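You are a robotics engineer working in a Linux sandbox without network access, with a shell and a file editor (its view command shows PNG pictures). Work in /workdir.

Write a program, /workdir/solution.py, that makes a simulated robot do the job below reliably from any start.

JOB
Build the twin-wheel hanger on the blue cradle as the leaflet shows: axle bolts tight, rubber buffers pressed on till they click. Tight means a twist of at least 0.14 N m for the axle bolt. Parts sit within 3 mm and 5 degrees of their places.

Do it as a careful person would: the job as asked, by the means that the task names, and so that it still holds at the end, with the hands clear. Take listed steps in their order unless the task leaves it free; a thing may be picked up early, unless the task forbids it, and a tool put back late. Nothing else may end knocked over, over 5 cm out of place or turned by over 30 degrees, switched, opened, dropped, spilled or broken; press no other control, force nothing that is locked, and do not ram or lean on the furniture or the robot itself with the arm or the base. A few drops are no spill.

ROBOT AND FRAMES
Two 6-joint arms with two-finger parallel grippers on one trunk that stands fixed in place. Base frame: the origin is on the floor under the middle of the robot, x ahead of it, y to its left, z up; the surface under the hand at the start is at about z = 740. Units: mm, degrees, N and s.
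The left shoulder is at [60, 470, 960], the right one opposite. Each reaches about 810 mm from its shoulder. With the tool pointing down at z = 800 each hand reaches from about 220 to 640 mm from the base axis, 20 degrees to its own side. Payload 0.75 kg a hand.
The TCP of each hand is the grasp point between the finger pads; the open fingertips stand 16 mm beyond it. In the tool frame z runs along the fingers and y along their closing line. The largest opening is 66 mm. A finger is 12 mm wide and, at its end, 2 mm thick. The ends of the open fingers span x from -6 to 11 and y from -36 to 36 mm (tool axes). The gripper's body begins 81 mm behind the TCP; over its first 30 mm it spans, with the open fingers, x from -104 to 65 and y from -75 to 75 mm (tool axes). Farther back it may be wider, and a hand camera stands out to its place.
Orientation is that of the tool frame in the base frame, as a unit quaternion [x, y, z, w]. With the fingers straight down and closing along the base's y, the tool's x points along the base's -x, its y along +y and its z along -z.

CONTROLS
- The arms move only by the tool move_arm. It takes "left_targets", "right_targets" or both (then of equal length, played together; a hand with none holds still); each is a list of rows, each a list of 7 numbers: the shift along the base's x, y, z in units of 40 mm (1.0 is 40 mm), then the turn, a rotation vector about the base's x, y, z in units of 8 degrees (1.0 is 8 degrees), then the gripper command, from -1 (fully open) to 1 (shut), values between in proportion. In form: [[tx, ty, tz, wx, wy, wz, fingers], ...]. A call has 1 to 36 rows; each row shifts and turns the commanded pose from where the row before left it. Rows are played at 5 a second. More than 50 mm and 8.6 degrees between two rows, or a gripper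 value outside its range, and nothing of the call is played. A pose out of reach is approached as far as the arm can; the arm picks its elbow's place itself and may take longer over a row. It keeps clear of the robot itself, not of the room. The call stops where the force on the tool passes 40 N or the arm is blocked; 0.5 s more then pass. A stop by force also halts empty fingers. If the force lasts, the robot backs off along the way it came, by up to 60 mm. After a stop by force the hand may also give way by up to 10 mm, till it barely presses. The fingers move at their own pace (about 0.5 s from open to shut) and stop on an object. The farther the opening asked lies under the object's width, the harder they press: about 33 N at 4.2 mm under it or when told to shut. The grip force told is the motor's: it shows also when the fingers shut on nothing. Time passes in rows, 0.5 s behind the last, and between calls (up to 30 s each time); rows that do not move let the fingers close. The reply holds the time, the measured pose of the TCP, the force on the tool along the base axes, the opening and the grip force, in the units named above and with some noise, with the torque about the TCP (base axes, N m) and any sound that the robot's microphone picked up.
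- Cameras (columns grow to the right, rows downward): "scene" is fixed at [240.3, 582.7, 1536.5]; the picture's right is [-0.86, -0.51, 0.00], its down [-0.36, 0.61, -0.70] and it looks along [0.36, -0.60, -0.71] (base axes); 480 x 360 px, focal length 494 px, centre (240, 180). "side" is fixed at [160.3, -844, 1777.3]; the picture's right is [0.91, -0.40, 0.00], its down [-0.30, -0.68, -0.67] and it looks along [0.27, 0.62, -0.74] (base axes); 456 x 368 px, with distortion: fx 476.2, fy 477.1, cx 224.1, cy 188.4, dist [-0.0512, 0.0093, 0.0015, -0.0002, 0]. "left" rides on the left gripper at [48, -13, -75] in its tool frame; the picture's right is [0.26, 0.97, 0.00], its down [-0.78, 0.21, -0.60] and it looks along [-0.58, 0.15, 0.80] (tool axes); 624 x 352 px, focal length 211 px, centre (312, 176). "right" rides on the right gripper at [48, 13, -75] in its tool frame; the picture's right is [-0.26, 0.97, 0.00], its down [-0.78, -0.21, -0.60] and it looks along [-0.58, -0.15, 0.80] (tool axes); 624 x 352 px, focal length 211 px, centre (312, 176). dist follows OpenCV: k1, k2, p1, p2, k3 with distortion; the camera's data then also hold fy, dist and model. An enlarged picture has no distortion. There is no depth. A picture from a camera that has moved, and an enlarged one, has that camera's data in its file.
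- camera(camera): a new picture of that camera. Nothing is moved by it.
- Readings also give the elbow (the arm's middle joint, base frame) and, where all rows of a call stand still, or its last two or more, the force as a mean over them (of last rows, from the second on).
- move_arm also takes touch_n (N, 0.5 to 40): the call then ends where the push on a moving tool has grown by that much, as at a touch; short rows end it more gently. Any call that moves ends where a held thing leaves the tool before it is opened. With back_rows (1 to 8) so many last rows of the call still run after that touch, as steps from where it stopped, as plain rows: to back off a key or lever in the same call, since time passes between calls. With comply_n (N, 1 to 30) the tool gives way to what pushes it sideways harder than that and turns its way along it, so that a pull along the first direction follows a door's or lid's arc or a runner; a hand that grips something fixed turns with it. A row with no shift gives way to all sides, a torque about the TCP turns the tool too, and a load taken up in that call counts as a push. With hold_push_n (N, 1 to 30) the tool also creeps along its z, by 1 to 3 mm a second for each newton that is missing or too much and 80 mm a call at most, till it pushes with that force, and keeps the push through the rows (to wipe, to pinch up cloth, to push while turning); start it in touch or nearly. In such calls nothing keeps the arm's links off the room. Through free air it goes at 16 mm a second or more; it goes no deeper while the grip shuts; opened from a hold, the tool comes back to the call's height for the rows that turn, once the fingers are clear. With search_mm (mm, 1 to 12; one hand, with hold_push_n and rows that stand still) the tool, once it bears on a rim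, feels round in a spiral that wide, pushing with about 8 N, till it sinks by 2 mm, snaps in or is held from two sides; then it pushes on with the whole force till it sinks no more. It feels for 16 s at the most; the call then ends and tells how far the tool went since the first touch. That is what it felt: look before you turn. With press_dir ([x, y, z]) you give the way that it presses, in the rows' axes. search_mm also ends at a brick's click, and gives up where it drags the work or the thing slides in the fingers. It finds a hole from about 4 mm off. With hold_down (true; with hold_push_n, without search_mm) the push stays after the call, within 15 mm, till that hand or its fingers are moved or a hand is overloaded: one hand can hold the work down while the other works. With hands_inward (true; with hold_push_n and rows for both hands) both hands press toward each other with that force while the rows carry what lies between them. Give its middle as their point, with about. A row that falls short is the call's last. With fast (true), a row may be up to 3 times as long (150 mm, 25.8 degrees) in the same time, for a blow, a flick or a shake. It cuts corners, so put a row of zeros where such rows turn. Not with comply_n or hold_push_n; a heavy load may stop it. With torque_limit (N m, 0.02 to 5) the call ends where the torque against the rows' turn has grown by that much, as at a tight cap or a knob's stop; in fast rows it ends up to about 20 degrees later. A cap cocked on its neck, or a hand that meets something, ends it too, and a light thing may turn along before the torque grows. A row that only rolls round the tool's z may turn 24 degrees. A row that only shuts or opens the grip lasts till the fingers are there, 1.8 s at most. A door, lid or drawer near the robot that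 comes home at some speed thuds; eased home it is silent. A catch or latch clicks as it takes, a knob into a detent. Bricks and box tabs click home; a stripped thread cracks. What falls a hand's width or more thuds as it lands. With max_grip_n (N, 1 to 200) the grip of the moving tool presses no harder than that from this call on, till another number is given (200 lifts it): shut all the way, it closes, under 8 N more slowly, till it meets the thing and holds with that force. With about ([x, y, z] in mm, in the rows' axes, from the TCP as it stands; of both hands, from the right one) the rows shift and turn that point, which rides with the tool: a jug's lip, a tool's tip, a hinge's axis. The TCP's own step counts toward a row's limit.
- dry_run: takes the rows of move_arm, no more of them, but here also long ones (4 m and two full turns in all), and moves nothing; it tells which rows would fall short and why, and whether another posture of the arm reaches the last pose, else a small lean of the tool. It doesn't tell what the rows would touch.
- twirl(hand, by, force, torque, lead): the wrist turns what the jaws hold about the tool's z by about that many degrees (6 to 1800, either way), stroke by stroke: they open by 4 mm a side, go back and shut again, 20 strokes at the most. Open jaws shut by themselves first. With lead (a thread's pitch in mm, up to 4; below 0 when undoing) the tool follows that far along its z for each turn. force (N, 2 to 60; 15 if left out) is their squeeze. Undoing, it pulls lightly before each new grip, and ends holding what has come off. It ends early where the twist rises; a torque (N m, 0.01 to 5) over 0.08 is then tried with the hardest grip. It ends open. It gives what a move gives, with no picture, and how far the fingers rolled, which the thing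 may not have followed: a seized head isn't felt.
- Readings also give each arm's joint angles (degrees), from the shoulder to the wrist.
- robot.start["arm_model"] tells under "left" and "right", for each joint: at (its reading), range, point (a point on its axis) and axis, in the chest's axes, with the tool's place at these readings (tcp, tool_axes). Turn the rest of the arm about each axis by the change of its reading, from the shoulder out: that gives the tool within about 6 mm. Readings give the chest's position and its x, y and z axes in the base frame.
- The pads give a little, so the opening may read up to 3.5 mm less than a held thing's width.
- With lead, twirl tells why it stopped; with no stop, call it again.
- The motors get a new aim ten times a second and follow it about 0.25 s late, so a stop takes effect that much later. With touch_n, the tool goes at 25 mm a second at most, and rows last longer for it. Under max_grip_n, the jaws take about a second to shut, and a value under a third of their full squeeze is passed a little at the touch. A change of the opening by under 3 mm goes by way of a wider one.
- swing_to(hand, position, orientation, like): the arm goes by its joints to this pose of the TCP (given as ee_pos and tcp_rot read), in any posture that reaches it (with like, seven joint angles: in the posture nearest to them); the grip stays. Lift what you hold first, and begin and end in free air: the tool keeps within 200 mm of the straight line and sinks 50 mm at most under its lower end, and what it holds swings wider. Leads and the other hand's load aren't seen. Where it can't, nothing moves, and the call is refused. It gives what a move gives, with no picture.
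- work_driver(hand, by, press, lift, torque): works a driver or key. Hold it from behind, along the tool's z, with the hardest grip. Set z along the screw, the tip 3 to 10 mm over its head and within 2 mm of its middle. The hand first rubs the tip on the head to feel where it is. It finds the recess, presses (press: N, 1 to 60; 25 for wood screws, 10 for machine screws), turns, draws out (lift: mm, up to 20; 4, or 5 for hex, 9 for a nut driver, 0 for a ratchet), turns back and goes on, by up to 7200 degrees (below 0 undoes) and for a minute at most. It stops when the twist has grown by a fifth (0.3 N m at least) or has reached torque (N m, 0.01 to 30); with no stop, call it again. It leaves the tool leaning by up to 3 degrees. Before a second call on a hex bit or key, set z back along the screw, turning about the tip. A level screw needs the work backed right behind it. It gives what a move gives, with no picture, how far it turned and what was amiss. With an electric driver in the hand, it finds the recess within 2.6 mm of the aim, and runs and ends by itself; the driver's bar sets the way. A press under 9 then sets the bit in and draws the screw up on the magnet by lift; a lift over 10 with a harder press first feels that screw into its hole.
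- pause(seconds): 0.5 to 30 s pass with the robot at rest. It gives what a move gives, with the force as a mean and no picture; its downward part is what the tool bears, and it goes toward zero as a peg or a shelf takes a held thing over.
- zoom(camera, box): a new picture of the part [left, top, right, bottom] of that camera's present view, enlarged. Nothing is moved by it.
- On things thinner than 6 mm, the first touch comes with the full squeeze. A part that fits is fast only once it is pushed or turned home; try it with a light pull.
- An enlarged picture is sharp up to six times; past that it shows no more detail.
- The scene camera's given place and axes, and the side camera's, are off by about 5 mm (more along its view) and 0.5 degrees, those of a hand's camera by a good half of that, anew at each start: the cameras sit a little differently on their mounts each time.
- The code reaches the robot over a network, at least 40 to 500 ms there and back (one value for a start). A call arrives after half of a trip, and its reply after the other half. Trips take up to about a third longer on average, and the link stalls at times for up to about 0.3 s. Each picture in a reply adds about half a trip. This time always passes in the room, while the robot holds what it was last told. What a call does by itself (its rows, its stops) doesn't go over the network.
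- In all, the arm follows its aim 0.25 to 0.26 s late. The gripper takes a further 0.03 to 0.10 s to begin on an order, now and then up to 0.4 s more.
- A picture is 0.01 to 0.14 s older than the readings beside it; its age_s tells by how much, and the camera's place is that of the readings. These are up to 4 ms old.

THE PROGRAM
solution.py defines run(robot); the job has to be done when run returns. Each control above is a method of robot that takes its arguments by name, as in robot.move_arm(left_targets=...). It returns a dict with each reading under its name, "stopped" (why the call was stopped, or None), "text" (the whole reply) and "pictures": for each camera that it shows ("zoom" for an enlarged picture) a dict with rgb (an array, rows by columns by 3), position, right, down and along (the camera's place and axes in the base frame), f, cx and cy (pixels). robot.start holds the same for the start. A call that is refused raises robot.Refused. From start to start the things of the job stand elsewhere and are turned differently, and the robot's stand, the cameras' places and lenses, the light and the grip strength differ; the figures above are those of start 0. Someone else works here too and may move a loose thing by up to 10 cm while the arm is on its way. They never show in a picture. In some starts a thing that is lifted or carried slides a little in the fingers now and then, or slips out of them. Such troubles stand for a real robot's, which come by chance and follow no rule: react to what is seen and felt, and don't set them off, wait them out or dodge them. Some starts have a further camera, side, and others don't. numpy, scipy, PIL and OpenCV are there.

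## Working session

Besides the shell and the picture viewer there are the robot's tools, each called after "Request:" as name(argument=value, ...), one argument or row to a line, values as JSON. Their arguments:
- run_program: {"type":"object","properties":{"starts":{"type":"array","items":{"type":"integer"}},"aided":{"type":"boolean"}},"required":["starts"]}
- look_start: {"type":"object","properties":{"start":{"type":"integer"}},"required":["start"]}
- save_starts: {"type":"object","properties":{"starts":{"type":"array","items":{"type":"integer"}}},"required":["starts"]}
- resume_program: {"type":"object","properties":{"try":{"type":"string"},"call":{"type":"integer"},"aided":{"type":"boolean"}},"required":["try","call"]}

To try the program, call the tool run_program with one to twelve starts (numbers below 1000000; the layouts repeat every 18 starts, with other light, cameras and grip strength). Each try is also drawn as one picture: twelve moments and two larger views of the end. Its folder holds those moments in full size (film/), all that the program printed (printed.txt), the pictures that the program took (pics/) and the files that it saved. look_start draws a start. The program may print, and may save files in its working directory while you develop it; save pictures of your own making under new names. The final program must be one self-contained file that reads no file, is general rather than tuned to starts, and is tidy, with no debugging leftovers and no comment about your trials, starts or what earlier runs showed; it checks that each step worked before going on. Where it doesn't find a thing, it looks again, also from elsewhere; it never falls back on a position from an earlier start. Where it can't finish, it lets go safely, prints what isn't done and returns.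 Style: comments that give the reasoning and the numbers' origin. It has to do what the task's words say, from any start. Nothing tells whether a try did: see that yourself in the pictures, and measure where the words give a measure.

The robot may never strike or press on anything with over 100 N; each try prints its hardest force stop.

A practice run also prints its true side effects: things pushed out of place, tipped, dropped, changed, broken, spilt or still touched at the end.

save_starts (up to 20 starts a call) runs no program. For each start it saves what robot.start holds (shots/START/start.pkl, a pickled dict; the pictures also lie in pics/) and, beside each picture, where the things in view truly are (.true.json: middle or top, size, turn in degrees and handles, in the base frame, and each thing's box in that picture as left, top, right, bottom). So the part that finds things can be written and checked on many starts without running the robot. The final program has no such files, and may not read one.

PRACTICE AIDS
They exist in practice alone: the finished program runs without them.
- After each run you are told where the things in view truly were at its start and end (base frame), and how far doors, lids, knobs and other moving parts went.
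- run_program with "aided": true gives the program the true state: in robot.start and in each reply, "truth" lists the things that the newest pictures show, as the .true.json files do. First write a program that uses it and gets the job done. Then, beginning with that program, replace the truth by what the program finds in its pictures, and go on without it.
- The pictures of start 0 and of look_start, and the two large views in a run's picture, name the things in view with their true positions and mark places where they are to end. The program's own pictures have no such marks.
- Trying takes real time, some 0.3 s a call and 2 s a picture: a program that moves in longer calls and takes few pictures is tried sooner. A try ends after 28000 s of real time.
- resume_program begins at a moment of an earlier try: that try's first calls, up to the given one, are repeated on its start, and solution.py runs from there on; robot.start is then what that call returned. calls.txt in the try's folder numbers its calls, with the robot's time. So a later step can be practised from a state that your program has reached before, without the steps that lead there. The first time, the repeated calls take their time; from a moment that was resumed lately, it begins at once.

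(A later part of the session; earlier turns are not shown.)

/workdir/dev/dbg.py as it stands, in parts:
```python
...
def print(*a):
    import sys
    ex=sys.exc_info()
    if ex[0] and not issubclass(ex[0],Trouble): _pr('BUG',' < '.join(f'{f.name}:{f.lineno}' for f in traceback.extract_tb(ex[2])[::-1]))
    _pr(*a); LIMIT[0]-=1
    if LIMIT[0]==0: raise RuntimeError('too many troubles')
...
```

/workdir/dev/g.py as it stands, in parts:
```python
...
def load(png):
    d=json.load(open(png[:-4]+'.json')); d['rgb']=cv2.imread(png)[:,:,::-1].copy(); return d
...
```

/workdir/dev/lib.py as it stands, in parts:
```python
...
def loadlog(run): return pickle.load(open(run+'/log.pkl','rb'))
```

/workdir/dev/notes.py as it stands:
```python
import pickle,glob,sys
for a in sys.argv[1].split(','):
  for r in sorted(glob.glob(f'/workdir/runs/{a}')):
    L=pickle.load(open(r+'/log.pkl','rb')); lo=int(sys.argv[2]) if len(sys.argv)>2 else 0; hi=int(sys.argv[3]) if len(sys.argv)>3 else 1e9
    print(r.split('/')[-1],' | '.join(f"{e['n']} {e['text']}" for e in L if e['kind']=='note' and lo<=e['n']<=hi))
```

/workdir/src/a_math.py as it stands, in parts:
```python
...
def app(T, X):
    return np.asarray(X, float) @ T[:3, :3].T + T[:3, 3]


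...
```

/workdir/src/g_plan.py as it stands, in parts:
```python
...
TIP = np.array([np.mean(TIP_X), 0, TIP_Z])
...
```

Request:
run_program(
  starts=[253,254,255,257,258,259,260,264,265,266,267,268],
)

```text
start 253: the program ran to its end; ended at 1226 s after 819 calls; force stops 0; side effects: none; picture: runs/036_start253/film.png
truly, at the start (base frame, mm): hanger frame middle [495.0, 217.0, 765.0], turned -2.0 degrees; nylon wheel middle [346.0, 19.0, 749.0], turned 120.0 degrees; brass bush middle [524.0, -217.0, 773.0], turned -90.0 degrees; axle washer middle [474.0, -217.0, 770.0], turned -90.0 degrees; nylon wheel middle [349.0, -135.0, 749.0], turned -159.0 degrees; brass bush middle [524.0, -269.0, 773.0], turned -90.0 degrees; axle washer middle [474.0, -269.0, 770.0], turned -90.0 degrees; axle bolt middle [450.0, -148.0, 747.0], turned 5.0 degrees; rubber buffer middle [424.0, -217.0, 769.0], turned -90.0 degrees; axle bolt middle [343.0, -289.0, 747.0], turned 40.0 degrees; rubber buffer middle [424.0, -269.0, 769.0], turned -90.0 degrees; nylon guide middle [435.0, -395.0, 753.0], turned -84.0 degrees; coil spring middle [345.0, -430.0, 751.0], turned -95.0 degrees; axle board middle [499.0, -243.0, 756.0], turned -90.0 degrees; nylon guide middle [425.0, -455.0, 753.0], turned -98.0 degrees; latch plate middle [545.0, -435.0, 749.0], turned -87.0 degrees
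truly, at the end (base frame, mm): hanger frame middle [486.0, 0.0, 770.0], turned -90.0 degrees; nylon wheel middle [535.0, 50.0, 769.0], turned -115.0 degrees; brass bush middle [535.0, 50.0, 773.0], turned -11.0 degrees; axle washer middle [535.0, 50.0, 788.0], turned -171.0 degrees; nylon wheel middle [534.0, -50.0, 769.0], turned 22.0 degrees; brass bush middle [534.0, -51.0, 773.0], turned -160.0 degrees; axle washer middle [534.0, -50.0, 788.0], turned 35.0 degrees; axle bolt middle [535.0, 50.0, 778.0], turned 127.0 degrees; rubber buffer middle [535.0, 106.0, 770.0], turned -132.0 degrees; axle bolt middle [534.0, -50.0, 778.0], turned 150.0 degrees; rubber buffer middle [534.0, -106.0, 770.0], turned 140.0 degrees; anti-jump disc middle [360.0, 450.0, 749.0], turned -90.0 degrees; anti-jump disc middle [345.0, 530.0, 749.0], turned -90.0 degrees; coil spring middle [345.0, -430.0, 751.0], turned -95.0 degrees; nylon guide middle [425.0, -455.0, 753.0], turned -98.0 degrees; wax pot middle [460.0, 435.0, 763.0], turned -90.0 degrees
819 The hanger is built.
819 calls 819 sim 1226 real 1995

start 254: the program ran to its end; ended at 1168 s after 810 calls; force stops 0; side effects: none; picture: runs/036_start254/film.png
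truly, at the start (base frame, mm): hanger frame middle [407.0, 341.0, 765.0], turned 47.0 degrees; nylon wheel middle [342.0, 60.0, 749.0], turned -60.0 degrees; brass bush middle [511.0, -54.0, 773.0], turned -86.0 degrees; axle washer middle [462.0, -58.0, 770.0], turned -86.0 degrees; nylon wheel middle [344.0, -194.0, 749.0], turned -64.0 degrees; brass bush middle [515.0, -106.0, 773.0], turned -86.0 degrees; axle washer middle [466.0, -110.0, 770.0], turned -86.0 degrees; axle bolt middle [625.0, -208.0, 747.0], turned 1.0 degrees; rubber buffer middle [412.0, -62.0, 769.0], turned -86.0 degrees; axle bolt middle [468.0, -179.0, 747.0], turned 9.0 degrees; rubber buffer middle [416.0, -113.0, 769.0], turned -86.0 degrees; frame rest middle [447.0, 368.0, 746.0], turned -159.0 degrees; coil spring middle [345.0, -330.0, 751.0], turned -95.0 degrees; nylon guide middle [435.0, -295.0, 753.0], turned -84.0 degrees; axle board middle [489.0, -82.0, 756.0], turned -86.0 degrees; nylon guide middle [425.0, -355.0, 753.0], turned -98.0 degrees
truly, at the end (base frame, mm): hanger frame middle [486.0, 100.0, 770.0], turned -90.0 degrees; nylon wheel middle [535.0, 150.0, 769.0], turned -179.0 degrees; brass bush middle [534.0, 150.0, 773.0], turned -28.0 degrees; axle washer middle [534.0, 150.0, 788.0], turned -60.0 degrees; nylon wheel middle [535.0, 50.0, 769.0], turned -163.0 degrees; brass bush middle [535.0, 50.0, 773.0], turned -37.0 degrees; axle washer middle [535.0, 50.0, 788.0], turned -33.0 degrees; axle bolt middle [535.0, 50.0, 778.0], turned 103.0 degrees; rubber buffer middle [534.0, 206.0, 770.0], turned -131.0 degrees; axle bolt middle [534.0, 150.0, 778.0], turned 98.0 degrees; rubber buffer middle [535.0, -6.0, 770.0], turned 5.0 degrees; latch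 bar middle [345.0, -530.0, 746.0], turned -88.0 degrees; anti-jump disc middle [360.0, 550.0, 749.0], turned -90.0 degrees; wax pot middle [460.0, 535.0, 763.0], turned -90.0 degrees; coil spring middle [345.0, -330.0, 751.0], turned -95.0 degrees; nylon guide middle [425.0, -355.0, 753.0], turned -98.0 degrees
810 The hanger is built.
810 calls 810 sim 1168 real 1931

start 255: the program ran to its end; ended at 1117 s after 790 calls; force stops 0; side effects: none; picture: runs/036_start255/film.png
truly, at the start (base frame, mm): hanger frame middle [494.0, 213.0, 766.0], turned -18.0 degrees; nylon wheel middle [313.0, 0.0, 749.0], turned -154.0 degrees; brass bush middle [508.0, -252.0, 773.0], turned -93.0 degrees; axle washer middle [458.0, -249.0, 770.0], turned -93.0 degrees; nylon wheel middle [309.0, -369.0, 749.0], turned -146.0 degrees; brass bush middle [505.0, -304.0, 773.0], turned -93.0 degrees; axle washer middle [455.0, -301.0, 770.0], turned -93.0 degrees; axle bolt middle [494.0, -192.0, 747.0], turned -95.0 degrees; rubber buffer middle [408.0, -246.0, 769.0], turned -93.0 degrees; axle bolt middle [608.0, -166.0, 747.0], turned 102.0 degrees; rubber buffer middle [405.0, -298.0, 769.0], turned -93.0 degrees; frame rest middle [507.0, 231.0, 746.0], turned -174.0 degrees; coil spring middle [345.0, -480.0, 751.0], turned -95.0 degrees; axle board middle [481.0, -277.0, 756.0], turned -93.0 degrees; nylon guide middle [435.0, -445.0, 753.0], turned -84.0 degrees; nylon guide middle [425.0, -505.0, 753.0], turned -98.0 degrees
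truly, at the end (base frame, mm): hanger frame middle [486.0, -50.0, 770.0], turned -90.0 degrees; nylon wheel middle [534.0, 0.0, 769.0], turned -67.0 degrees; brass bush middle [534.0, 0.0, 773.0], turned -12.0 degrees; axle washer middle [534.0, 0.0, 788.0], turned -14.0 degrees; nylon wheel middle [534.0, -100.0, 769.0], turned 13.0 degrees; brass bush middle [534.0, -100.0, 773.0], turned 33.0 degrees; axle washer middle [534.0, -100.0, 788.0], turned 77.0 degrees; axle bolt middle [534.0, -100.0, 778.0], turned 1.0 degrees; rubber buffer middle [534.0, 56.0, 770.0], turned 135.0 degrees; axle bolt middle [534.0, 0.0, 778.0], turned 57.0 degrees; rubber buffer middle [535.0, -156.0, 770.0], turned 150.0 degrees; anti-jump disc middle [345.0, 480.0, 749.0], turned -90.0 degrees; coil spring middle [345.0, -480.0, 751.0], turned -95.0 degrees; anti-jump disc middle [360.0, 400.0, 749.0], turned -90.0 degrees; nylon guide middle [425.0, -505.0, 753.0], turned -98.0 degrees; nylon guide middle [435.0, -445.0, 753.0], turned -84.0 degrees
533 tighten the left bolt: the right arm was stopped in row 4 (right hand): the held thing left the tool
790 The hanger is built.
790 calls 790 sim 1117 real 1887

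start 257: the program ran to its end; ended at 1331 s after 872 calls; force stops 0; side effects: none; picture: runs/036_start257/film.png
truly, at the start (base frame, mm): hanger frame middle [374.0, 264.0, 765.0], turned 52.0 degrees; nylon wheel middle [318.0, 45.0, 749.0], turned -171.0 degrees; brass bush middle [565.0, -157.0, 773.0], turned -83.0 degrees; axle washer middle [515.0, -163.0, 770.0], turned -83.0 degrees; nylon wheel middle [362.0, -92.0, 749.0], turned 1.0 degrees; brass bush middle [571.0, -209.0, 773.0], turned -83.0 degrees; axle washer middle [521.0, -214.0, 770.0], turned -83.0 degrees; axle bolt middle [298.0, -187.0, 747.0], turned 35.0 degrees; rubber buffer middle [466.0, -168.0, 769.0], turned -83.0 degrees; axle bolt middle [596.0, -17.0, 747.0], turned 18.0 degrees; rubber buffer middle [472.0, -220.0, 769.0], turned -83.0 degrees; coil spring middle [345.0, -380.0, 751.0], turned -95.0 degrees; nylon guide middle [435.0, -345.0, 753.0], turned -84.0 degrees; nylon guide middle [425.0, -405.0, 753.0], turned -98.0 degrees; axle board middle [543.0, -186.0, 756.0], turned -83.0 degrees; frame rest middle [421.0, 293.0, 746.0], turned -176.0 degrees
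truly, at the end (base frame, mm): hanger frame middle [486.0, 49.0, 770.0], turned -91.0 degrees; nylon wheel middle [535.0, 98.0, 769.0], turned 7.0 degrees; brass bush middle [535.0, 98.0, 773.0], turned 23.0 degrees; axle washer middle [535.0, 99.0, 788.0], turned -27.0 degrees; nylon wheel middle [533.0, -2.0, 769.0], turned 90.0 degrees; brass bush middle [533.0, -1.0, 773.0], turned -18.0 degrees; axle washer middle [533.0, -2.0, 788.0], turned -7.0 degrees; axle bolt middle [534.0, -2.0, 778.0], turned 87.0 degrees; rubber buffer middle [536.0, 154.0, 770.0], turned -156.0 degrees; axle bolt middle [535.0, 98.0, 778.0], turned 37.0 degrees; rubber buffer middle [532.0, -58.0, 770.0], turned 75.0 degrees; anti-jump disc middle [360.0, 500.0, 749.0], turned -90.0 degrees; coil spring middle [345.0, -380.0, 751.0], turned -95.0 degrees; anti-jump disc middle [345.0, 580.0, 749.0], turned -90.0 degrees; latch bar middle [345.0, -580.0, 746.0], turned -88.0 degrees; wax pot middle [460.0, 485.0, 763.0], turned -90.0 degrees
872 The hanger is built.
872 calls 872 sim 1331 real 2117

start 258: the program ran to its end; ended at 1875 s after 1157 calls; force stops 0; side effects: none; picture: runs/036_start258/film.png
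truly, at the start (base frame, mm): hanger frame middle [525.0, 257.0, 766.0], turned 94.0 degrees; nylon wheel middle [381.0, -158.0, 749.0], turned 8.0 degrees; brass bush middle [566.0, -193.0, 773.0], turned -91.0 degrees; axle washer middle [516.0, -192.0, 770.0], turned -91.0 degrees; nylon wheel middle [373.0, -260.0, 749.0], turned 69.0 degrees; brass bush middle [565.0, -245.0, 773.0], turned -91.0 degrees; axle washer middle [515.0, -244.0, 770.0], turned -91.0 degrees; axle bolt middle [676.0, -91.0, 747.0], turned -32.0 degrees; rubber buffer middle [466.0, -192.0, 769.0], turned -91.0 degrees; axle bolt middle [660.0, -342.0, 747.0], turned -106.0 degrees; rubber buffer middle [465.0, -244.0, 769.0], turned -91.0 degrees; nylon guide middle [485.0, -395.0, 753.0], turned -84.0 degrees; axle board middle [541.0, -218.0, 756.0], turned -91.0 degrees; coil spring middle [395.0, -430.0, 751.0], turned -95.0 degrees; nylon guide middle [475.0, -455.0, 753.0], turned -98.0 degrees; frame rest middle [496.0, 258.0, 746.0], turned -158.0 degrees
truly, at the end (base frame, mm): hanger frame middle [536.0, 0.0, 770.0], turned -90.0 degrees; nylon wheel middle [584.0, 50.0, 769.0], turned 41.0 degrees; brass bush middle [584.0, 50.0, 773.0], turned -51.0 degrees; axle washer middle [584.0, 50.0, 788.0], turned -160.0 degrees; nylon wheel middle [585.0, -50.0, 769.0], turned 171.0 degrees; brass bush middle [585.0, -50.0, 773.0], turned 1.0 degrees; axle washer middle [585.0, -50.0, 788.0], turned -5.0 degrees; axle bolt middle [584.0, 50.0, 778.0], turned 21.0 degrees; rubber buffer middle [584.0, 106.0, 770.0], turned 155.0 degrees; axle bolt middle [585.0, -50.0, 778.0], turned 73.0 degrees; rubber buffer middle [585.0, -106.0, 770.0], turned 80.0 degrees; coil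 spring middle [395.0, -430.0, 751.0], turned -95.0 degrees; anti-jump disc middle [395.0, 530.0, 749.0], turned -90.0 degrees; anti-jump disc middle [410.0, 450.0, 749.0], turned -90.0 degrees; nylon guide middle [475.0, -455.0, 753.0], turned -98.0 degrees; nylon guide middle [485.0, -395.0, 753.0], turned -84.0 degrees
85 put the frame on its pins: the frame tips in the fingers
581 put in the left bolt: the bolt has moved in the fingers
682 put in the left bolt: the bolt does not go into its hole
715 put in the left bolt: the washer is not in line with its bush
735 put in the left bolt: the washer is not in line with its bush
1157 The hanger is built.
1157 calls 1157 sim 1875 real 3061

start 259: the program ran to its end; ended at 1196 s after 765 calls; force stops 0; side effects: tw bolt0 is still touched; picture: runs/036_start259/film.png
truly, at the start (base frame, mm): hanger frame middle [345.0, 349.0, 766.0], turned -68.0 degrees; nylon wheel middle [273.0, -89.0, 749.0], turned 47.0 degrees; brass bush middle [520.0, -84.0, 773.0], turned -89.0 degrees; axle washer middle [470.0, -84.0, 770.0], turned -89.0 degrees; nylon wheel middle [321.0, -217.0, 749.0], turned -78.0 degrees; brass bush middle [521.0, -136.0, 773.0], turned -89.0 degrees; axle washer middle [471.0, -136.0, 770.0], turned -89.0 degrees; axle bolt middle [298.0, 16.0, 747.0], turned -118.0 degrees; rubber buffer middle [420.0, -85.0, 769.0], turned -89.0 degrees; axle bolt middle [595.0, -246.0, 747.0], turned -11.0 degrees; rubber buffer middle [421.0, -137.0, 769.0], turned -89.0 degrees; frame rest middle [389.0, 372.0, 746.0], turned -159.0 degrees; leaflet middle [655.0, 232.0, 873.0], turned -84.0 degrees; axle board middle [496.0, -110.0, 756.0], turned -89.0 degrees; nylon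 guide middle [385.0, -295.0, 753.0], turned -84.0 degrees; coil spring middle [295.0, -330.0, 751.0], turned -95.0 degrees
truly, at the end (base frame, mm): hanger frame middle [437.0, 99.0, 770.0], turned -90.0 degrees; nylon wheel middle [486.0, 149.0, 769.0], turned -144.0 degrees; brass bush middle [486.0, 149.0, 773.0], turned 34.0 degrees; axle washer middle [485.0, 149.0, 788.0], turned -31.0 degrees; nylon wheel middle [485.0, 49.0, 769.0], turned 145.0 degrees; brass bush middle [485.0, 49.0, 773.0], turned -38.0 degrees; axle washer middle [484.0, 49.0, 788.0], turned -15.0 degrees; axle bolt middle [485.0, 147.0, 820.0], turned 139.0 degrees; rubber buffer middle [419.0, -86.0, 769.0], turned -89.0 degrees; axle bolt middle [595.0, -246.0, 747.0], turned -11.0 degrees; rubber buffer middle [420.0, -138.0, 769.0], turned -89.0 degrees; axle board middle [495.0, -111.0, 756.0], turned -89.0 degrees; leaflet middle [655.0, 232.0, 873.0], turned -84.0 degrees; frame rest middle [389.0, 372.0, 746.0], turned -159.0 degrees; nylon guide middle [385.0, -295.0, 753.0], turned -84.0 degrees; coil spring middle [295.0, -330.0, 751.0], turned -95.0 degrees
 of its fork
412 slide in the right wheel: the wheel is not under the hole of its fork
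477 put in the left bush: the left arm was stopped in row 10 (left hand): the held thing left the tool
651 lay on the left washer: the washer is not in line with its bush
751 put in the left bolt: the right arm did not get where it was sent
752 BUG _answer:53 < call:67 < call:2397 < swing:752 < recover:1930 < attempt:2369
752 put in the left bolt: it found no way there; nothing moved
753 BUG _answer:53 < call:67 < call:2397 < swing:752 < recover:1930 < attempt:2369
753 put in the left bolt: it found no way there; nothing moved
754 BUG _answer:53 < call:67 < call:2397 < swing:752 < recover:1930 < attempt:2369
754 put in the left bolt: it found no way there; nothing moved
755 BUG _answer:53 < call:67 < call:2397 < swing:752 < recover:1930 < attempt:2369
755 put in the left bolt: it found no way there; nothing moved
756 BUG _answer:53 < call:67 < call:2397 < swing:752 < recover:1930 < attempt:2369
756 put in the left bolt: it found no way there; nothing moved
757 BUG _answer:53 < call:67 < call:2397 < swing:752 < recover:1930 < attempt:2369
757 put in the left bolt: it found no way there; nothing moved
758 BUG _answer:53 < call:67 < call:2397 < swing:752 < recover:1930 < attempt:2369
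758 put in the left bolt: it found no way there; nothing moved
759 BUG _answer:53 < call:67 < call:2397 < swing:752 < recover:1930 < attempt:2369
759 put in the left bolt: it found no way there; nothing moved
760 BUG _answer:53 < call:67 < call:2397 < swing:752 < recover:1930 < attempt:2369
760 put in the left bolt: it found no way there; nothing moved
761 BUG _answer:53 < call:67 < call:2397 < swing:752 < recover:1930 < attempt:2369
761 put in the left bolt: it found no way there; nothing moved
762 BUG _answer:53 < call:67 < call:2397 < swing:752 < recover:1930 < attempt:2369
762 put in the left bolt: it found no way there; nothing moved
763 BUG _answer:53 < call:67 < call:2397 < swing:752 < recover:1930 < attempt:2369
763 put in the left bolt: it found no way there; nothing moved
764 BUG _answer:53 < call:67 < call:2397 < swing:752 < recover:1930 < attempt:2369
764 put in the left bolt: it found no way there; nothing moved
765 BUG _answer:53 < call:67 < call:2397 < swing:752 < recover:1930 < attempt:2369
765 put in the left bolt: it found no way there; nothing moved
765 print:2456 < attempt:2375 < run:2383 < dev:2468 < run:2461 RuntimeError: too many troubles
765 calls 765 sim 1194 real 1526

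start 260: the program ran to its end; ended at 1247 s after 870 calls; force stops 0; side effects: none; picture: runs/036_start260/film.png
truly, at the start (base frame, mm): hanger frame middle [519.0, 212.0, 766.0], turned 174.0 degrees; nylon wheel middle [343.0, -165.0, 749.0], turned -58.0 degrees; brass bush middle [540.0, -194.0, 773.0], turned -91.0 degrees; axle washer middle [490.0, -194.0, 770.0], turned -91.0 degrees; nylon wheel middle [318.0, -268.0, 749.0], turned -159.0 degrees; brass bush middle [539.0, -246.0, 773.0], turned -91.0 degrees; axle washer middle [489.0, -246.0, 770.0], turned -91.0 degrees; axle bolt middle [613.0, -331.0, 747.0], turned 166.0 degrees; rubber buffer middle [440.0, -193.0, 769.0], turned -91.0 degrees; axle bolt middle [602.0, 12.0, 747.0], turned -35.0 degrees; rubber buffer middle [439.0, -245.0, 769.0], turned -91.0 degrees; frame rest middle [544.0, 215.0, 746.0], turned -163.0 degrees; nylon guide middle [435.0, -395.0, 753.0], turned -84.0 degrees; coil spring middle [345.0, -430.0, 751.0], turned -95.0 degrees; nylon guide middle [425.0, -455.0, 753.0], turned -98.0 degrees; axle board middle [514.0, -220.0, 756.0], turned -91.0 degrees
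truly, at the end (base frame, mm): hanger frame middle [486.0, 0.0, 770.0], turned -91.0 degrees; nylon wheel middle [535.0, 49.0, 769.0], turned -3.0 degrees; brass bush middle [535.0, 49.0, 773.0], turned -25.0 degrees; axle washer middle [535.0, 49.0, 788.0], turned -23.0 degrees; nylon wheel middle [534.0, -50.0, 769.0], turned -30.0 degrees; brass bush middle [534.0, -51.0, 773.0], turned 2.0 degrees; axle washer middle [533.0, -51.0, 788.0], turned 29.0 degrees; axle bolt middle [534.0, -51.0, 778.0], turned 42.0 degrees; rubber buffer middle [536.0, 105.0, 770.0], turned -34.0 degrees; axle bolt middle [535.0, 49.0, 778.0], turned 74.0 degrees; rubber buffer middle [533.0, -107.0, 770.0], turned 127.0 degrees; anti-jump disc middle [345.0, 530.0, 749.0], turned -90.0 degrees; coil spring middle [345.0, -430.0, 751.0], turned -95.0 degrees; anti-jump disc middle [360.0, 450.0, 749.0], turned -90.0 degrees; nylon guide middle [425.0, -455.0, 753.0], turned -98.0 degrees; nylon guide middle [435.0, -395.0, 753.0], turned -84.0 degrees
870 The hanger is built.
870 calls 870 sim 1247 real 2067

start 264: the program ran to its end; ended at 1606 s after 898 calls; force stops 0; side effects: none; picture: runs/036_start264/film.png
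truly, at the start (base frame, mm): hanger frame middle [473.0, 327.0, 766.0], turned -62.0 degrees; nylon wheel middle [358.0, 111.0, 749.0], turned 163.0 degrees; brass bush middle [540.0, -99.0, 773.0], turned -90.0 degrees; axle washer middle [490.0, -99.0, 770.0], turned -90.0 degrees; nylon wheel middle [344.0, -77.0, 749.0], turned 7.0 degrees; brass bush middle [540.0, -151.0, 773.0], turned -90.0 degrees; axle washer middle [490.0, -151.0, 770.0], turned -90.0 degrees; axle bolt middle [566.0, -208.0, 747.0], turned 25.0 degrees; rubber buffer middle [440.0, -99.0, 769.0], turned -90.0 degrees; axle bolt middle [593.0, -11.0, 747.0], turned 168.0 degrees; rubber buffer middle [440.0, -151.0, 769.0], turned -90.0 degrees; nylon guide middle [435.0, -295.0, 753.0], turned -84.0 degrees; coil spring middle [345.0, -330.0, 751.0], turned -95.0 degrees; axle board middle [515.0, -125.0, 756.0], turned -90.0 degrees; nylon guide middle [425.0, -355.0, 753.0], turned -98.0 degrees; latch plate middle [545.0, -335.0, 749.0], turned -87.0 degrees
truly, at the end (base frame, mm): hanger frame middle [486.0, 100.0, 770.0], turned -90.0 degrees; nylon wheel middle [534.0, 149.0, 769.0], turned 53.0 degrees; brass bush middle [534.0, 150.0, 773.0], turned -69.0 degrees; axle washer middle [534.0, 150.0, 788.0], turned -33.0 degrees; nylon wheel middle [534.0, 50.0, 769.0], turned 81.0 degrees; brass bush middle [534.0, 50.0, 773.0], turned -97.0 degrees; axle washer middle [534.0, 50.0, 788.0], turned -143.0 degrees; axle bolt middle [534.0, 50.0, 778.0], turned 78.0 degrees; rubber buffer middle [535.0, 206.0, 770.0], turned -127.0 degrees; axle bolt middle [534.0, 150.0, 778.0], turned 156.0 degrees; rubber buffer middle [534.0, -6.0, 770.0], turned -161.0 degrees; latch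 bar middle [345.0, -530.0, 746.0], turned -88.0 degrees; anti-jump disc middle [360.0, 550.0, 749.0], turned -90.0 degrees; wax pot middle [460.0, 535.0, 763.0], turned -90.0 degrees; coil spring middle [345.0, -330.0, 751.0], turned -95.0 degrees; nylon guide middle [425.0, -355.0, 753.0], turned -98.0 degrees
81 put the frame on its pins: the frame tips in the fingers
898 The hanger is built.
898 calls 898 sim 1606 real 2477

start 265: the program ran to its end; ended at 1687 s after 1048 calls; force stops 0; side effects: none; picture: runs/036_start265/film.png
truly, at the start (base frame, mm): hanger frame middle [467.0, 227.0, 766.0], turned 30.0 degrees; nylon wheel middle [340.0, -93.0, 749.0], turned 50.0 degrees; brass bush middle [515.0, -208.0, 773.0], turned -74.0 degrees; axle washer middle [467.0, -222.0, 770.0], turned -74.0 degrees; nylon wheel middle [318.0, -272.0, 749.0], turned -131.0 degrees; brass bush middle [530.0, -258.0, 773.0], turned -74.0 degrees; axle washer middle [482.0, -272.0, 770.0], turned -74.0 degrees; axle bolt middle [555.0, -147.0, 747.0], turned -153.0 degrees; rubber buffer middle [419.0, -236.0, 769.0], turned -74.0 degrees; axle bolt middle [595.0, 49.0, 747.0], turned 158.0 degrees; rubber buffer middle [434.0, -285.0, 769.0], turned -74.0 degrees; nylon guide middle [435.0, -395.0, 753.0], turned -84.0 degrees; nylon guide middle [425.0, -455.0, 753.0], turned -98.0 degrees; coil spring middle [345.0, -430.0, 751.0], turned -95.0 degrees; latch plate middle [545.0, -435.0, 749.0], turned -87.0 degrees; axle board middle [498.0, -240.0, 756.0], turned -74.0 degrees
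truly, at the end (base frame, mm): hanger frame middle [486.0, 0.0, 770.0], turned -90.0 degrees; nylon wheel middle [534.0, 50.0, 769.0], turned 113.0 degrees; brass bush middle [535.0, 50.0, 773.0], turned 9.0 degrees; axle washer middle [535.0, 50.0, 788.0], turned -151.0 degrees; nylon wheel middle [534.0, -50.0, 769.0], turned 7.0 degrees; brass bush middle [534.0, -50.0, 773.0], turned 23.0 degrees; axle washer middle [534.0, -50.0, 788.0], turned 53.0 degrees; axle bolt middle [534.0, -50.0, 778.0], turned 72.0 degrees; rubber buffer middle [534.0, 106.0, 770.0], turned 75.0 degrees; axle bolt middle [534.0, 50.0, 778.0], turned 134.0 degrees; rubber buffer middle [534.0, -106.0, 770.0], turned 79.0 degrees; coil spring middle [345.0, -430.0, 751.0], turned -95.0 degrees; anti-jump disc middle [345.0, 530.0, 749.0], turned -90.0 degrees; anti-jump disc middle [360.0, 450.0, 749.0], turned -90.0 degrees; nylon guide middle [425.0, -455.0, 753.0], turned -98.0 degrees; nylon guide middle [435.0, -395.0, 753.0], turned -84.0 degrees
75 put the frame on its pins: the frame tips in the fingers
513 put in the left bolt: the fingers do not get down round the bolt
542 put in the left bolt: the fingers do not get down round the bolt
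569 put in the left bolt: the fingers do not get down round the bolt
754 put in the right bolt: the grip on the bolt failed
1048 The hanger is built.
1048 calls 1048 sim 1687 real 2684

start 266: the program ran to its end; ended at 1469 s after 1253 calls; force stops 0; side effects: tw bolt0 is still touched; picture: runs/036_start266/film.png
truly, at the start (base frame, mm): hanger frame middle [448.0, 411.0, 766.0], turned 141.0 degrees; nylon wheel middle [330.0, 93.0, 749.0], turned -90.0 degrees; brass bush middle [548.0, -40.0, 773.0], turned -89.0 degrees; axle washer middle [498.0, -40.0, 770.0], turned -89.0 degrees; nylon wheel middle [431.0, -172.0, 749.0], turned 98.0 degrees; brass bush middle [549.0, -92.0, 773.0], turned -89.0 degrees; axle washer middle [499.0, -92.0, 770.0], turned -89.0 degrees; axle bolt middle [649.0, -159.0, 747.0], turned 91.0 degrees; rubber buffer middle [448.0, -41.0, 769.0], turned -89.0 degrees; axle bolt middle [294.0, -150.0, 747.0], turned 127.0 degrees; rubber buffer middle [449.0, -93.0, 769.0], turned -89.0 degrees; coil spring middle [345.0, -280.0, 751.0], turned -95.0 degrees; nylon guide middle [435.0, -245.0, 753.0], turned -84.0 degrees; frame rest middle [412.0, 392.0, 746.0], turned 179.0 degrees; nylon guide middle [425.0, -305.0, 753.0], turned -98.0 degrees; axle board middle [523.0, -66.0, 756.0], turned -89.0 degrees
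truly, at the end (base frame, mm): hanger frame middle [487.0, 150.0, 770.0], turned -90.0 degrees; nylon wheel middle [536.0, 200.0, 769.0], turned -165.0 degrees; brass bush middle [536.0, 200.0, 773.0], turned -34.0 degrees; axle washer middle [536.0, 201.0, 788.0], turned -50.0 degrees; nylon wheel middle [535.0, 100.0, 769.0], turned 164.0 degrees; brass bush middle [535.0, 100.0, 773.0], turned -123.0 degrees; axle washer middle [535.0, 100.0, 788.0], turned -53.0 degrees; axle bolt middle [532.0, 203.0, 814.0], turned 135.0 degrees; rubber buffer middle [448.0, -43.0, 769.0], turned -90.0 degrees; axle bolt middle [294.0, -150.0, 747.0], turned 127.0 degrees; rubber buffer middle [449.0, -94.0, 769.0], turned -90.0 degrees; axle board middle [523.0, -68.0, 756.0], turned -89.0 degrees; frame rest middle [411.0, 390.0, 746.0], turned 179.0 degrees; leaflet middle [768.0, 192.0, 873.0], turned -81.0 degrees; nylon guide middle [435.0, -245.0, 753.0], turned -84.0 degrees; coil spring middle [345.0, -280.0, 751.0], turned -95.0 degrees
72 put the frame on its pins: the frame tips in the fingers
495 lay on the left washer: the washer is not in line with its bush
670 put in the left bolt: the left arm did not get where it was sent
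672 put in the left bolt: the left arm did not get where it was sent
754 put in the left bolt: the left arm did not get where it was sent
788 put in the left bolt: the washer is not in line with its bush
897 put in the left bolt: the left arm did not get where it was sent
974 put in the left bolt: the left arm did not get where it was sent
1007 put in the left bolt: the washer is not in line with its bush
1113 put in the left bolt: the left arm did not get where it was sent
1115 put in the left bolt: the left arm did not get where it was sent
1117 put in the left bolt: the left arm did not get where it was sent
1119 put in the left bolt: the left arm did not get where it was sent
1121 put in the left bolt: the left arm did not get where it was sent
1123 put in the left bolt: the left arm did not get where it was sent
1241 put in the left bolt: the bolt does not go into its hole
1243 put in the left bolt: the left arm did not get where it was sent
1245 take the hands clear: the left arm did not get where it was sent
1247 take the hands clear: the left arm did not get where it was sent
1249 take the hands clear: the left arm did not get where it was sent
1251 take the hands clear: the left arm did not get where it was sent
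1253 take the hands clear: the left arm did not get where it was sent
1253 print:2456 < attempt:2375 < run:2385 < dev:2468 < run:2461 RuntimeError: too many troubles
1253 calls 1253 sim 1469 real 2291

start 267: the program ran to its end; ended at 1433 s after 929 calls; force stops 0; side effects: none; picture: runs/036_start267/film.png
truly, at the start (base frame, mm): hanger frame middle [407.0, 387.0, 766.0], turned 166.0 degrees; nylon wheel middle [360.0, 197.0, 749.0], turned -56.0 degrees; brass bush middle [559.0, -100.0, 773.0], turned -90.0 degrees; axle washer middle [509.0, -100.0, 770.0], turned -90.0 degrees; nylon wheel middle [377.0, -208.0, 749.0], turned 105.0 degrees; brass bush middle [560.0, -152.0, 773.0], turned -90.0 degrees; axle washer middle [510.0, -152.0, 770.0], turned -90.0 degrees; axle bolt middle [418.0, -34.0, 747.0], turned -78.0 degrees; rubber buffer middle [459.0, -100.0, 769.0], turned -90.0 degrees; axle bolt middle [347.0, 13.0, 747.0], turned 173.0 degrees; rubber buffer middle [460.0, -152.0, 769.0], turned -90.0 degrees; nylon guide middle [435.0, -295.0, 753.0], turned -84.0 degrees; coil spring middle [345.0, -330.0, 751.0], turned -95.0 degrees; axle board middle [535.0, -126.0, 756.0], turned -90.0 degrees; nylon guide middle [425.0, -355.0, 753.0], turned -98.0 degrees; latch plate middle [545.0, -335.0, 749.0], turned -87.0 degrees
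truly, at the end (base frame, mm): hanger frame middle [486.0, 100.0, 770.0], turned -90.0 degrees; nylon wheel middle [534.0, 150.0, 769.0], turned 154.0 degrees; brass bush middle [535.0, 150.0, 773.0], turned 30.0 degrees; axle washer middle [535.0, 150.0, 788.0], turned -98.0 degrees; nylon wheel middle [534.0, 50.0, 769.0], turned 37.0 degrees; brass bush middle [534.0, 50.0, 773.0], turned -33.0 degrees; axle washer middle [534.0, 50.0, 788.0], turned -8.0 degrees; axle bolt middle [535.0, 150.0, 778.0], turned -8.0 degrees; rubber buffer middle [535.0, 206.0, 770.0], turned -116.0 degrees; axle bolt middle [534.0, 50.0, 778.0], turned 72.0 degrees; rubber buffer middle [534.0, -6.0, 770.0], turned -5.0 degrees; latch bar middle [345.0, -530.0, 746.0], turned -88.0 degrees; anti-jump disc middle [360.0, 550.0, 749.0], turned -90.0 degrees; frame rest middle [367.0, 375.0, 746.0], turned -173.0 degrees; wax pot middle [460.0, 535.0, 763.0], turned -90.0 degrees; nylon guide middle [425.0, -355.0, 753.0], turned -98.0 degrees
333 put in the left bush: the bush does not go into the wheel
783 tighten the right bolt: the fingers have lost the head of the bolt
929 The hanger is built.
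929 calls 929 sim 1433 real 2226

start 268: the program ran to its end; ended at 1349 s after 867 calls; force stops 0; side effects: none; picture: runs/036_start268/film.png
truly, at the start (base frame, mm): hanger frame middle [427.0, 180.0, 764.0], turned -14.0 degrees; nylon wheel middle [609.0, -149.0, 749.0], turned 127.0 degrees; brass bush middle [532.0, -258.0, 773.0], turned -88.0 degrees; axle washer middle [482.0, -260.0, 770.0], turned -88.0 degrees; nylon wheel middle [354.0, -74.0, 749.0], turned -120.0 degrees; brass bush middle [534.0, -310.0, 773.0], turned -88.0 degrees; axle washer middle [484.0, -312.0, 770.0], turned -88.0 degrees; axle bolt middle [365.0, -407.0, 747.0], turned 70.0 degrees; rubber buffer middle [432.0, -262.0, 769.0], turned -88.0 degrees; axle bolt middle [488.0, -181.0, 747.0], turned -79.0 degrees; rubber buffer middle [434.0, -314.0, 769.0], turned -88.0 degrees; frame rest middle [396.0, 165.0, 746.0], turned -164.0 degrees; axle board middle [508.0, -285.0, 756.0], turned -88.0 degrees; nylon guide middle [435.0, -445.0, 753.0], turned -84.0 degrees; coil spring middle [345.0, -480.0, 751.0], turned -95.0 degrees; nylon guide middle [425.0, -505.0, 753.0], turned -98.0 degrees
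truly, at the end (base frame, mm): hanger frame middle [486.0, -51.0, 770.0], turned -90.0 degrees; nylon wheel middle [534.0, 0.0, 769.0], turned 161.0 degrees; brass bush middle [534.0, 0.0, 773.0], turned 2.0 degrees; axle washer middle [534.0, 0.0, 788.0], turned 1.0 degrees; nylon wheel middle [535.0, -100.0, 769.0], turned -17.0 degrees; brass bush middle [535.0, -100.0, 773.0], turned 34.0 degrees; axle washer middle [535.0, -100.0, 788.0], turned 32.0 degrees; axle bolt middle [534.0, -101.0, 778.0], turned 43.0 degrees; rubber buffer middle [535.0, 55.0, 770.0], turned 119.0 degrees; axle bolt middle [535.0, -1.0, 778.0], turned 76.0 degrees; rubber buffer middle [534.0, -157.0, 770.0], turned 42.0 degrees; anti-jump disc middle [345.0, 480.0, 749.0], turned -90.0 degrees; coil spring middle [345.0, -480.0, 751.0], turned -95.0 degrees; anti-jump disc middle [360.0, 400.0, 749.0], turned -90.0 degrees; nylon guide middle [425.0, -505.0, 753.0], turned -98.0 degrees; nylon guide middle [435.0, -445.0, 753.0], turned -84.0 degrees
406 lay on the right washer: the washer is not in line with its bush
867 The hanger is built.
867 calls 867 sim 1349 real 2230
```

```bash
cd /workdir; cat > dev/jq.py <<'E'
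exec(open('/workdir/dev/lib.py').read())
run=glob.glob(f'/workdir/runs/{sys.argv[1]}')[0]; a=int(sys.argv[2]); b=int(sys.argv[3]); f=lambda v,k=0:' '.join(f'{x:.{k}f}' for x in v)
for e in loadlog(run):
    if not a<=e['n']<=b: continue
    if e['kind']=='move': m=e
    if e['kind']=='note': print('   ',e['text'][:110])
    if e['kind']=='play':
        J=[l for l in m['text'].split('\n') if l.startswith(e['side']+'_joint')]
        print(e['n'],e['side'][0],e['by'][:14],'tip',f(app(e['T'],TIP)),'q',f(e['q']),'aim-q',f(e['aim']-e['q'],1),'F',f(m['F']),J[0].split(':')[1] if J else '',m['stopped'] or '')
E
python3 dev/notes.py '036*259' 690 752 | tr '|' '\n'; python3 dev/jq.py '036*259' 738 752; python3 - <<'E'
import pickle,glob
L=pickle.load(open('/workdir/runs/036_start259/log.pkl','rb'))
print([e for e in L if e['kind']=='move' and e['n']==751][0]['text'])
E
```

```text
036_start259 705 washer off [-0.4 -0.4  0.6] 
 705 bolt l (-90, 'shank') 9.6 stage 
 718 short -0.2 
 732 bolt l (-55, 'top') 5.3  
 744 short -0.8 
 751 !! put in the left bolt: the right arm did not get where it was sent 
 752 !! BUG _answer:53 < call:67 < call:2397 < swing:752 < recover:1930 < attempt:2369 
 752 !! put in the left bolt: it found no way there; nothing moved
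738 l nudge<settle tip 366 144 764 q -57 36 97 30 55 -119 aim-q -0.6 -0.6 -0.3 0.5 0.0 -0.4 F -0 0 1  [56.9, 36.0, 0.0, 97.5, -29.6, 54.8, 119.0] 
739 l nudge<settle tip 365 143 764 q -57 36 97 30 55 -119 aim-q -0.3 -0.7 -0.2 0.5 -0.4 -0.3 F 1 2 0  [57.2, 36.1, 0.0, 97.5, -29.9, 55.0, 119.1] 
740 l nudge<lower tip 367 142 765 q -57 36 97 31 55 -120 aim-q -0.3 -0.4 -0.3 0.3 -0.1 -0.1 F -1 2 1  [57.2, 36.1, 0.0, 97.4, -30.5, 54.5, 119.4] 
741 l nudge<lower tip 368 141 764 q -57 36 97 31 54 -120 aim-q -0.4 -0.3 -0.1 0.4 0.1 -0.1 F 0 -1 1  [57.2, 36.2, 0.0, 97.5, -30.7, 54.1, 119.7] 
742 l nudge<lower tip 367 143 762 q -57 36 98 31 54 -120 aim-q -0.3 -0.3 -0.2 0.2 0.2 -0.2 F 1 -0 1  [57.2, 36.3, 0.0, 97.8, -31.0, 53.9, 119.8] 
743 l nudge<lower tip 367 143 761 q -57 36 98 31 54 -120 aim-q -0.3 -0.3 -0.1 0.2 0.1 -0.1 F -0 1 1  [57.2, 36.4, 0.0, 97.8, -31.0, 54.1, 120.0] 
744 l nudge<lower tip 367 144 760 q -57 37 98 31 54 -120 aim-q -0.4 -0.5 -0.1 0.2 -0.0 -0.3 F 0 1 0  [57.2, 36.6, 0.0, 97.8, -31.1, 54.0, 120.0] 
    short -0.8
745 l set_fingers<pi tip 367 143 760 q -57 37 98 31 54 -120 aim-q -0.3 -0.5 -0.1 -0.2 0.1 -0.2 F 0 0 3  [57.2, 36.7, 0.0, 97.8, -31.3, 53.9, 120.1] 
746 l follow<rise tip 366 145 784 q -57 34 98 30 57 -118 aim-q -0.3 -2.0 -0.3 -0.1 -0.1 0.5 F 0 -1 -2  [57.3, 33.5, 0.0, 97.8, -30.1, 56.9, 118.0] 
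747 l follow<travel tip 490 138 858 q -55 51 62 50 87 63 aim-q 0.3 -0.6 -0.8 0.6 0.2 0.3 F -3 3 -0  [54.7, 51.4, 0.0, 61.5, -50.2, 87.1, -62.7] 
750 l follow<bring tip 489 139 833 q -55 54 62 49 85 62 aim-q 0.3 -0.3 -1.0 0.3 0.4 -0.1 F -2 0 -0  [54.6, 53.8, 0.0, 61.4, -49.3, 85.5, -61.6] 
751 r follow<travel tip 364 -75 852 q 53 26 92 -2 45 -4 aim-q 2.6 0.9 -1.3 -0.1 -2.5 -0.4 F -1 -2 1  [53.3, 26.3, 0.0, 92.3, -1.8, 45.2, -4.6] 
    !! put in the left bolt: the right arm did not get where it was sent
    !! BUG _answer:53 < call:67 < call:2397 < swing:752 < recover:1930 < attempt:2369
    !! put in the left bolt: it found no way there; nothing moved
time: 1193.7
left_ee_pos: [477.2, 144.4, 836.0]
left_tcp_rot: [0.816, 0.383, 0.391, -0.188]
left_wrist_force: [-2.1, 1.5, -0.2]
left_moment: [-0.01, 0.01, -0.05]
left_gripper_width: 20.7
left_finger_force: 23.0
left_joint angles: [54.5, 53.9, 0.0, 61.4, -49.2, 85.5, -61.6]
left_elbow: [221.0, 243.7, 1089.0]
right_ee_pos: [365.5, -67.0, 866.9]
right_tcp_rot: [-0.488, 0.862, 0.046, 0.134]
right_wrist_force: [-1.4, -2.0, 0.8]
right_moment: [-0.04, -0.01, -0.03]
right_gripper_width: 66.0
right_finger_force: 0.0
right_joint angles: [53.3, 26.3, 0.0, 92.3, -1.8, 45.2, -4.6]
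right_elbow: [171.0, -320.0, 1202.0]
right hand out of reach, approached as far as the arm can: row 11 (row 11: the arm would meet the other arm; short by 7.0 mm and 1.0 degrees)
right joints allow a turn about the tool's z of: [180.0, -170.0]
chest position: [0.1, 0.1, 960.1]
chest axes: [[1.0, 0.0, 0.0], [0.0, 1.0, 0.0], [0.0, 0.0, 1.0]]
```

```bash
cd /workdir && python3 dev/notes.py '036*266' 510 680 | tr '|' '\n'; python3 dev/jq.py '036*266' 560 590;  python3 dev/jq.py '036*266' 664 676
```

```text
036_start266 516 washer off [-0.8 -0.3  0.8] 
 516 washer l (-40, 'flat') 15.5  
 526 short 0.1 
 548 washer off [ 0.2 -0.3  0.3] 
 548 bolt r (-110, 'shank') 14.2 stage 
 564 short -1.5 
 580 bolt l (-55, 'top') 5.3  
 590 short -0.1 
 628 peck bolt 4.4 [-3.3 -4.5] 0.0 
 669 peck bolt 20.1 [-10.1 -13.7] 0.0 
 670 !! put in the left bolt: the left arm did not get where it was sent 
 672 !! put in the left bolt: the left arm did not get where it was sent
560 r nudge<lower tip 642 -163 746 q 33 63 49 -23 44 -131 aim-q 0.2 -0.7 -0.9 0.1 -0.2 -0.1 F -4 -3 1  [33.3, 62.6, 0.0, 49.3, -23.5, 44.2, -131.1] 
561 r nudge<lower tip 643 -161 746 q 33 63 49 -23 44 -131 aim-q 0.1 -0.8 -0.7 0.0 -0.4 -0.1 F -4 -3 0  [33.4, 62.7, 0.0, 49.0, -23.3, 44.2, -131.1] 
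562 r nudge<lower tip 644 -160 746 q 33 63 49 -23 44 -131 aim-q 0.1 -0.7 -0.7 -0.2 0.1 -0.2 F 0 -0 1  [33.4, 62.8, 0.0, 48.9, -23.3, 43.9, -131.2] 
563 r nudge<lower tip 643 -163 746 q 33 63 49 -24 44 -131 aim-q 0.1 -0.6 -0.8 -0.2 -0.1 -0.0 F -3 -2 1  [33.4, 62.8, 0.0, 48.9, -23.6, 44.4, -131.2] 
564 r nudge<lower tip 643 -163 743 q 33 63 48 -23 45 -131 aim-q 0.1 -1.0 -0.3 -0.4 -0.5 0.1 F -4 -4 1  [33.4, 63.2, 0.0, 48.5, -23.6, 44.6, -131.1] 
    short -1.5
565 r set_fingers<pi tip 644 -161 743 q 33 63 49 -24 44 -131 aim-q 0.1 -1.0 -0.5 -0.0 0.2 -0.1 F 0 -1 1  [33.4, 63.3, 0.0, 48.5, -23.8, 44.2, -131.1] 
566 r follow<rise tip 642 -162 763 q 33 61 49 -23 46 -133 aim-q 0.3 -2.4 -0.7 -0.3 0.3 0.0 F 4 3 -2  [33.4, 60.9, 0.0, 49.2, -22.9, 46.0, -132.3] 
568 r follow<travel tip 417 86 773 q 54 56 58 15 35 136 aim-q 0.2 -0.4 -0.5 -0.0 -0.3 0.1 F 0 0 0  [54.2, 56.1, 0.0, 57.7, 14.5, 35.2, 135.7] 
569 r nudge<lower tip 417 86 770 q 54 56 58 14 35 135 aim-q 0.2 -0.5 -0.4 -0.4 -0.5 0.3 F 0 -1 -0  [54.2, 56.3, 0.0, 57.7, 14.4, 35.0, 135.5] 
570 r nudge<lower tip 418 85 768 q 54 57 58 14 34 135 aim-q 0.2 -0.5 -0.6 -0.2 -0.1 0.3 F 0 -0 0  [54.3, 56.6, 0.0, 57.8, 14.0, 34.4, 135.6] 
571 r nudge<lower tip 419 85 766 q 54 57 58 14 34 136 aim-q 0.2 -0.6 -0.4 0.3 -0.2 0.1 F 0 0 -0  [54.3, 56.8, 0.0, 57.8, 14.0, 34.2, 135.6] 
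572 r nudge<lower tip 419 86 765 q 54 57 58 14 34 136 aim-q 0.2 -0.5 -0.4 0.2 -0.0 0.1 F 0 0 0  [54.3, 56.9, 0.0, 57.8, 14.0, 34.0, 135.6] 
573 r nudge<lower tip 418 86 764 q 54 57 58 14 34 136 aim-q 0.2 -0.5 -0.2 0.5 -0.3 -0.1 F 0 1 1  [54.3, 56.9, 0.0, 57.9, 14.0, 33.9, 135.6] 
574 r nudge<lower tip 418 85 762 q 54 57 58 14 34 136 aim-q 0.2 -0.5 -0.3 0.5 -0.1 -0.1 F 1 0 1  [54.3, 57.1, 0.0, 58.0, 14.1, 33.7, 135.6] 
575 r nudge<lower tip 418 85 761 q 54 57 58 14 34 136 aim-q 0.2 -0.3 -0.4 0.1 -0.2 0.1 F -1 0 2  [54.3, 57.1, 0.0, 58.1, 14.3, 33.5, 135.6] 
576 r nudge<lower tip 418 86 761 q 54 57 58 14 33 136 aim-q 0.2 -0.1 -0.4 0.2 -0.2 -0.1 F -1 -4 5  [54.3, 57.2, 0.0, 58.1, 14.4, 33.3, 135.6] 
577 r nudge<lower tip 418 87 761 q 54 57 58 14 33 136 aim-q 0.2 -0.1 -0.2 0.1 -0.2 -0.3 F -3 -5 6  [54.3, 57.2, 0.0, 58.0, 14.5, 33.2, 135.6] 
578 r nudge<lower tip 418 87 761 q 54 57 58 15 33 135 aim-q 0.2 -0.0 -0.0 -0.5 -0.2 0.1 F -2 -3 8  [54.4, 57.3, 0.0, 58.0, 14.5, 32.9, 135.3] 
579 r set_fingers<le tip 419 87 761 q 54 57 58 14 33 136 aim-q 0.2 0.1 -0.2 0.0 0.0 -0.1 F 0 -1 0  [54.4, 57.3, 0.0, 58.0, 14.2, 33.0, 135.4] 
580 r follow<rise tip 419 87 795 q 54 54 58 13 37 137 aim-q 0.2 -2.3 -1.0 0.1 -0.5 0.1 F 0 0 -2  [54.3, 53.9, 0.0, 57.6, 12.7, 36.7, 136.9] 
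    bolt l (-55, 'top') 5.3 
581 r follow<travel tip 318 -471 989 q 1 -17 119 -0 77 4 aim-q -0.3 -0.5 -0.1 0.1 -0.4 -0.4 F 2 0 0  [1.2, -17.3, 0.0, 118.5, -0.2, 76.9, 4.1] 
582 l follow<travel tip 415 96 793 q -37 35 92 -32 42 72 aim-q -0.1 -0.3 -0.2 -0.2 -0.1 0.4 F -1 -0 1  [37.0, 35.1, 0.0, 91.9, 31.9, 42.5, -71.9] 
585 l follow<descend tip 420 100 766 q -36 39 91 -34 42 77 aim-q 0.1 -0.4 -0.4 -0.4 -0.0 0.1 F -1 0 0  [35.8, 38.8, 0.0, 90.8, 33.9, 41.8, -77.3] 
586 l nudge<settle tip 420 98 766 q -36 39 91 -35 42 78 aim-q 0.1 -0.5 -0.5 0.1 0.2 -0.3 F 0 -2 1  [35.8, 38.9, 0.0, 90.9, 35.2, 41.5, -77.5] 
587 l nudge<lower tip 419 97 766 q -36 39 91 -36 42 78 aim-q 0.1 -0.3 -0.5 -0.1 -0.0 -0.3 F 0 -0 1  [35.8, 38.9, 0.0, 91.0, 35.6, 41.4, -77.8] 
588 l nudge<lower tip 419 97 763 q -36 39 91 -36 41 78 aim-q 0.1 -0.3 -0.5 -0.0 0.1 -0.4 F 0 -0 0  [35.8, 39.2, 0.0, 91.0, 35.7, 41.2, -78.1] 
589 l nudge<lower tip 419 97 762 q -36 39 91 -36 41 78 aim-q 0.1 -0.3 -0.5 -0.1 -0.0 -0.2 F -1 1 1  [35.8, 39.4, 0.0, 91.0, 35.9, 41.1, -78.1] 
590 l nudge<lower tip 419 98 761 q -36 40 91 -36 41 78 aim-q 0.1 -0.4 -0.6 -0.1 -0.1 -0.2 F -2 0 2  [35.7, 39.5, 0.0, 91.0, 35.9, 41.2, -78.1] 
    short -0.1
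664 l nudge<lower tip 540 213 834 q -45 52 63 50 80 65 aim-q -2.1 -4.2 1.2 -1.6 -1.1 -1.4 F -0 0 -1  [45.1, 52.3, 0.0, 62.9, -50.4, 80.3, -65.4] 
665 l nudge<lower tip 540 213 834 q -45 52 63 50 80 65 aim-q -2.1 -4.2 1.3 -1.6 -0.9 -1.4 F 0 1 -2  [45.1, 52.3, 0.0, 62.9, -50.4, 80.3, -65.4] 
666 l nudge<lower tip 540 213 834 q -45 52 63 50 80 65 aim-q -2.1 -4.2 1.3 -1.6 -0.8 -1.4 F 1 -1 -0  [45.1, 52.3, 0.0, 62.8, -50.4, 80.3, -65.5] 
667 l nudge<lower tip 540 213 834 q -45 52 63 50 80 65 aim-q -2.1 -4.2 1.2 -1.6 -0.7 -1.4 F 2 -1 -2  [45.1, 52.3, 0.0, 62.9, -50.4, 80.3, -65.5] 
668 l nudge<lower tip 540 214 834 q -45 52 63 50 81 65 aim-q -2.1 -4.2 1.3 -1.6 -0.8 -1.3 F 1 -1 -2  [45.1, 52.3, 0.0, 62.9, -50.4, 80.4, -65.5] 
669 l nudge<lower tip 540 214 834 q -45 52 63 50 80 65 aim-q -2.1 -4.2 1.3 -1.6 -0.7 -1.3 F 2 -2 -2  [45.1, 52.3, 0.0, 62.9, -50.4, 80.4, -65.5] 
    peck bolt 20.1 [-10.1 -13.7] 0.0
670 l follow<insert tip 542 217 827 q -45 54 62 52 82 66 aim-q -2.5 -2.7 1.3 -1.8 -0.7 -1.8 F 1 0 1  [45.1, 54.3, 0.0, 61.5, -51.8, 81.7, -65.8] 
    !! put in the left bolt: the left arm did not get where it was sent
672 l follow<rise tip 541 218 834 q -45 54 61 52 82 67 aim-q 0.0 -5.3 -1.1 -0.1 1.7 2.5 F 3 -2 -2  [45.1, 53.8, 0.0, 61.4, -51.7, 82.5, -66.7] 
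    !! put in the left bolt: the left arm did not get where it was sent
675 r set_fingers<le tip 395 6 844 q 55 39 71 0 48 2 aim-q -0.2 -1.5 -0.3 0.2 -0.1 -0.2 F 2 2 -0  [54.6, 39.5, 0.0, 71.1, 0.2, 47.9, 2.2] 
676 r follow<travel tip 320 -468 986 q 2 -17 118 -0 77 4 aim-q -0.3 -1.0 0.1 0.2 -0.1 0.2 F 2 0 0  [1.7, -16.5, 0.0, 118.4, -0.1, 76.6, 3.5] 
```

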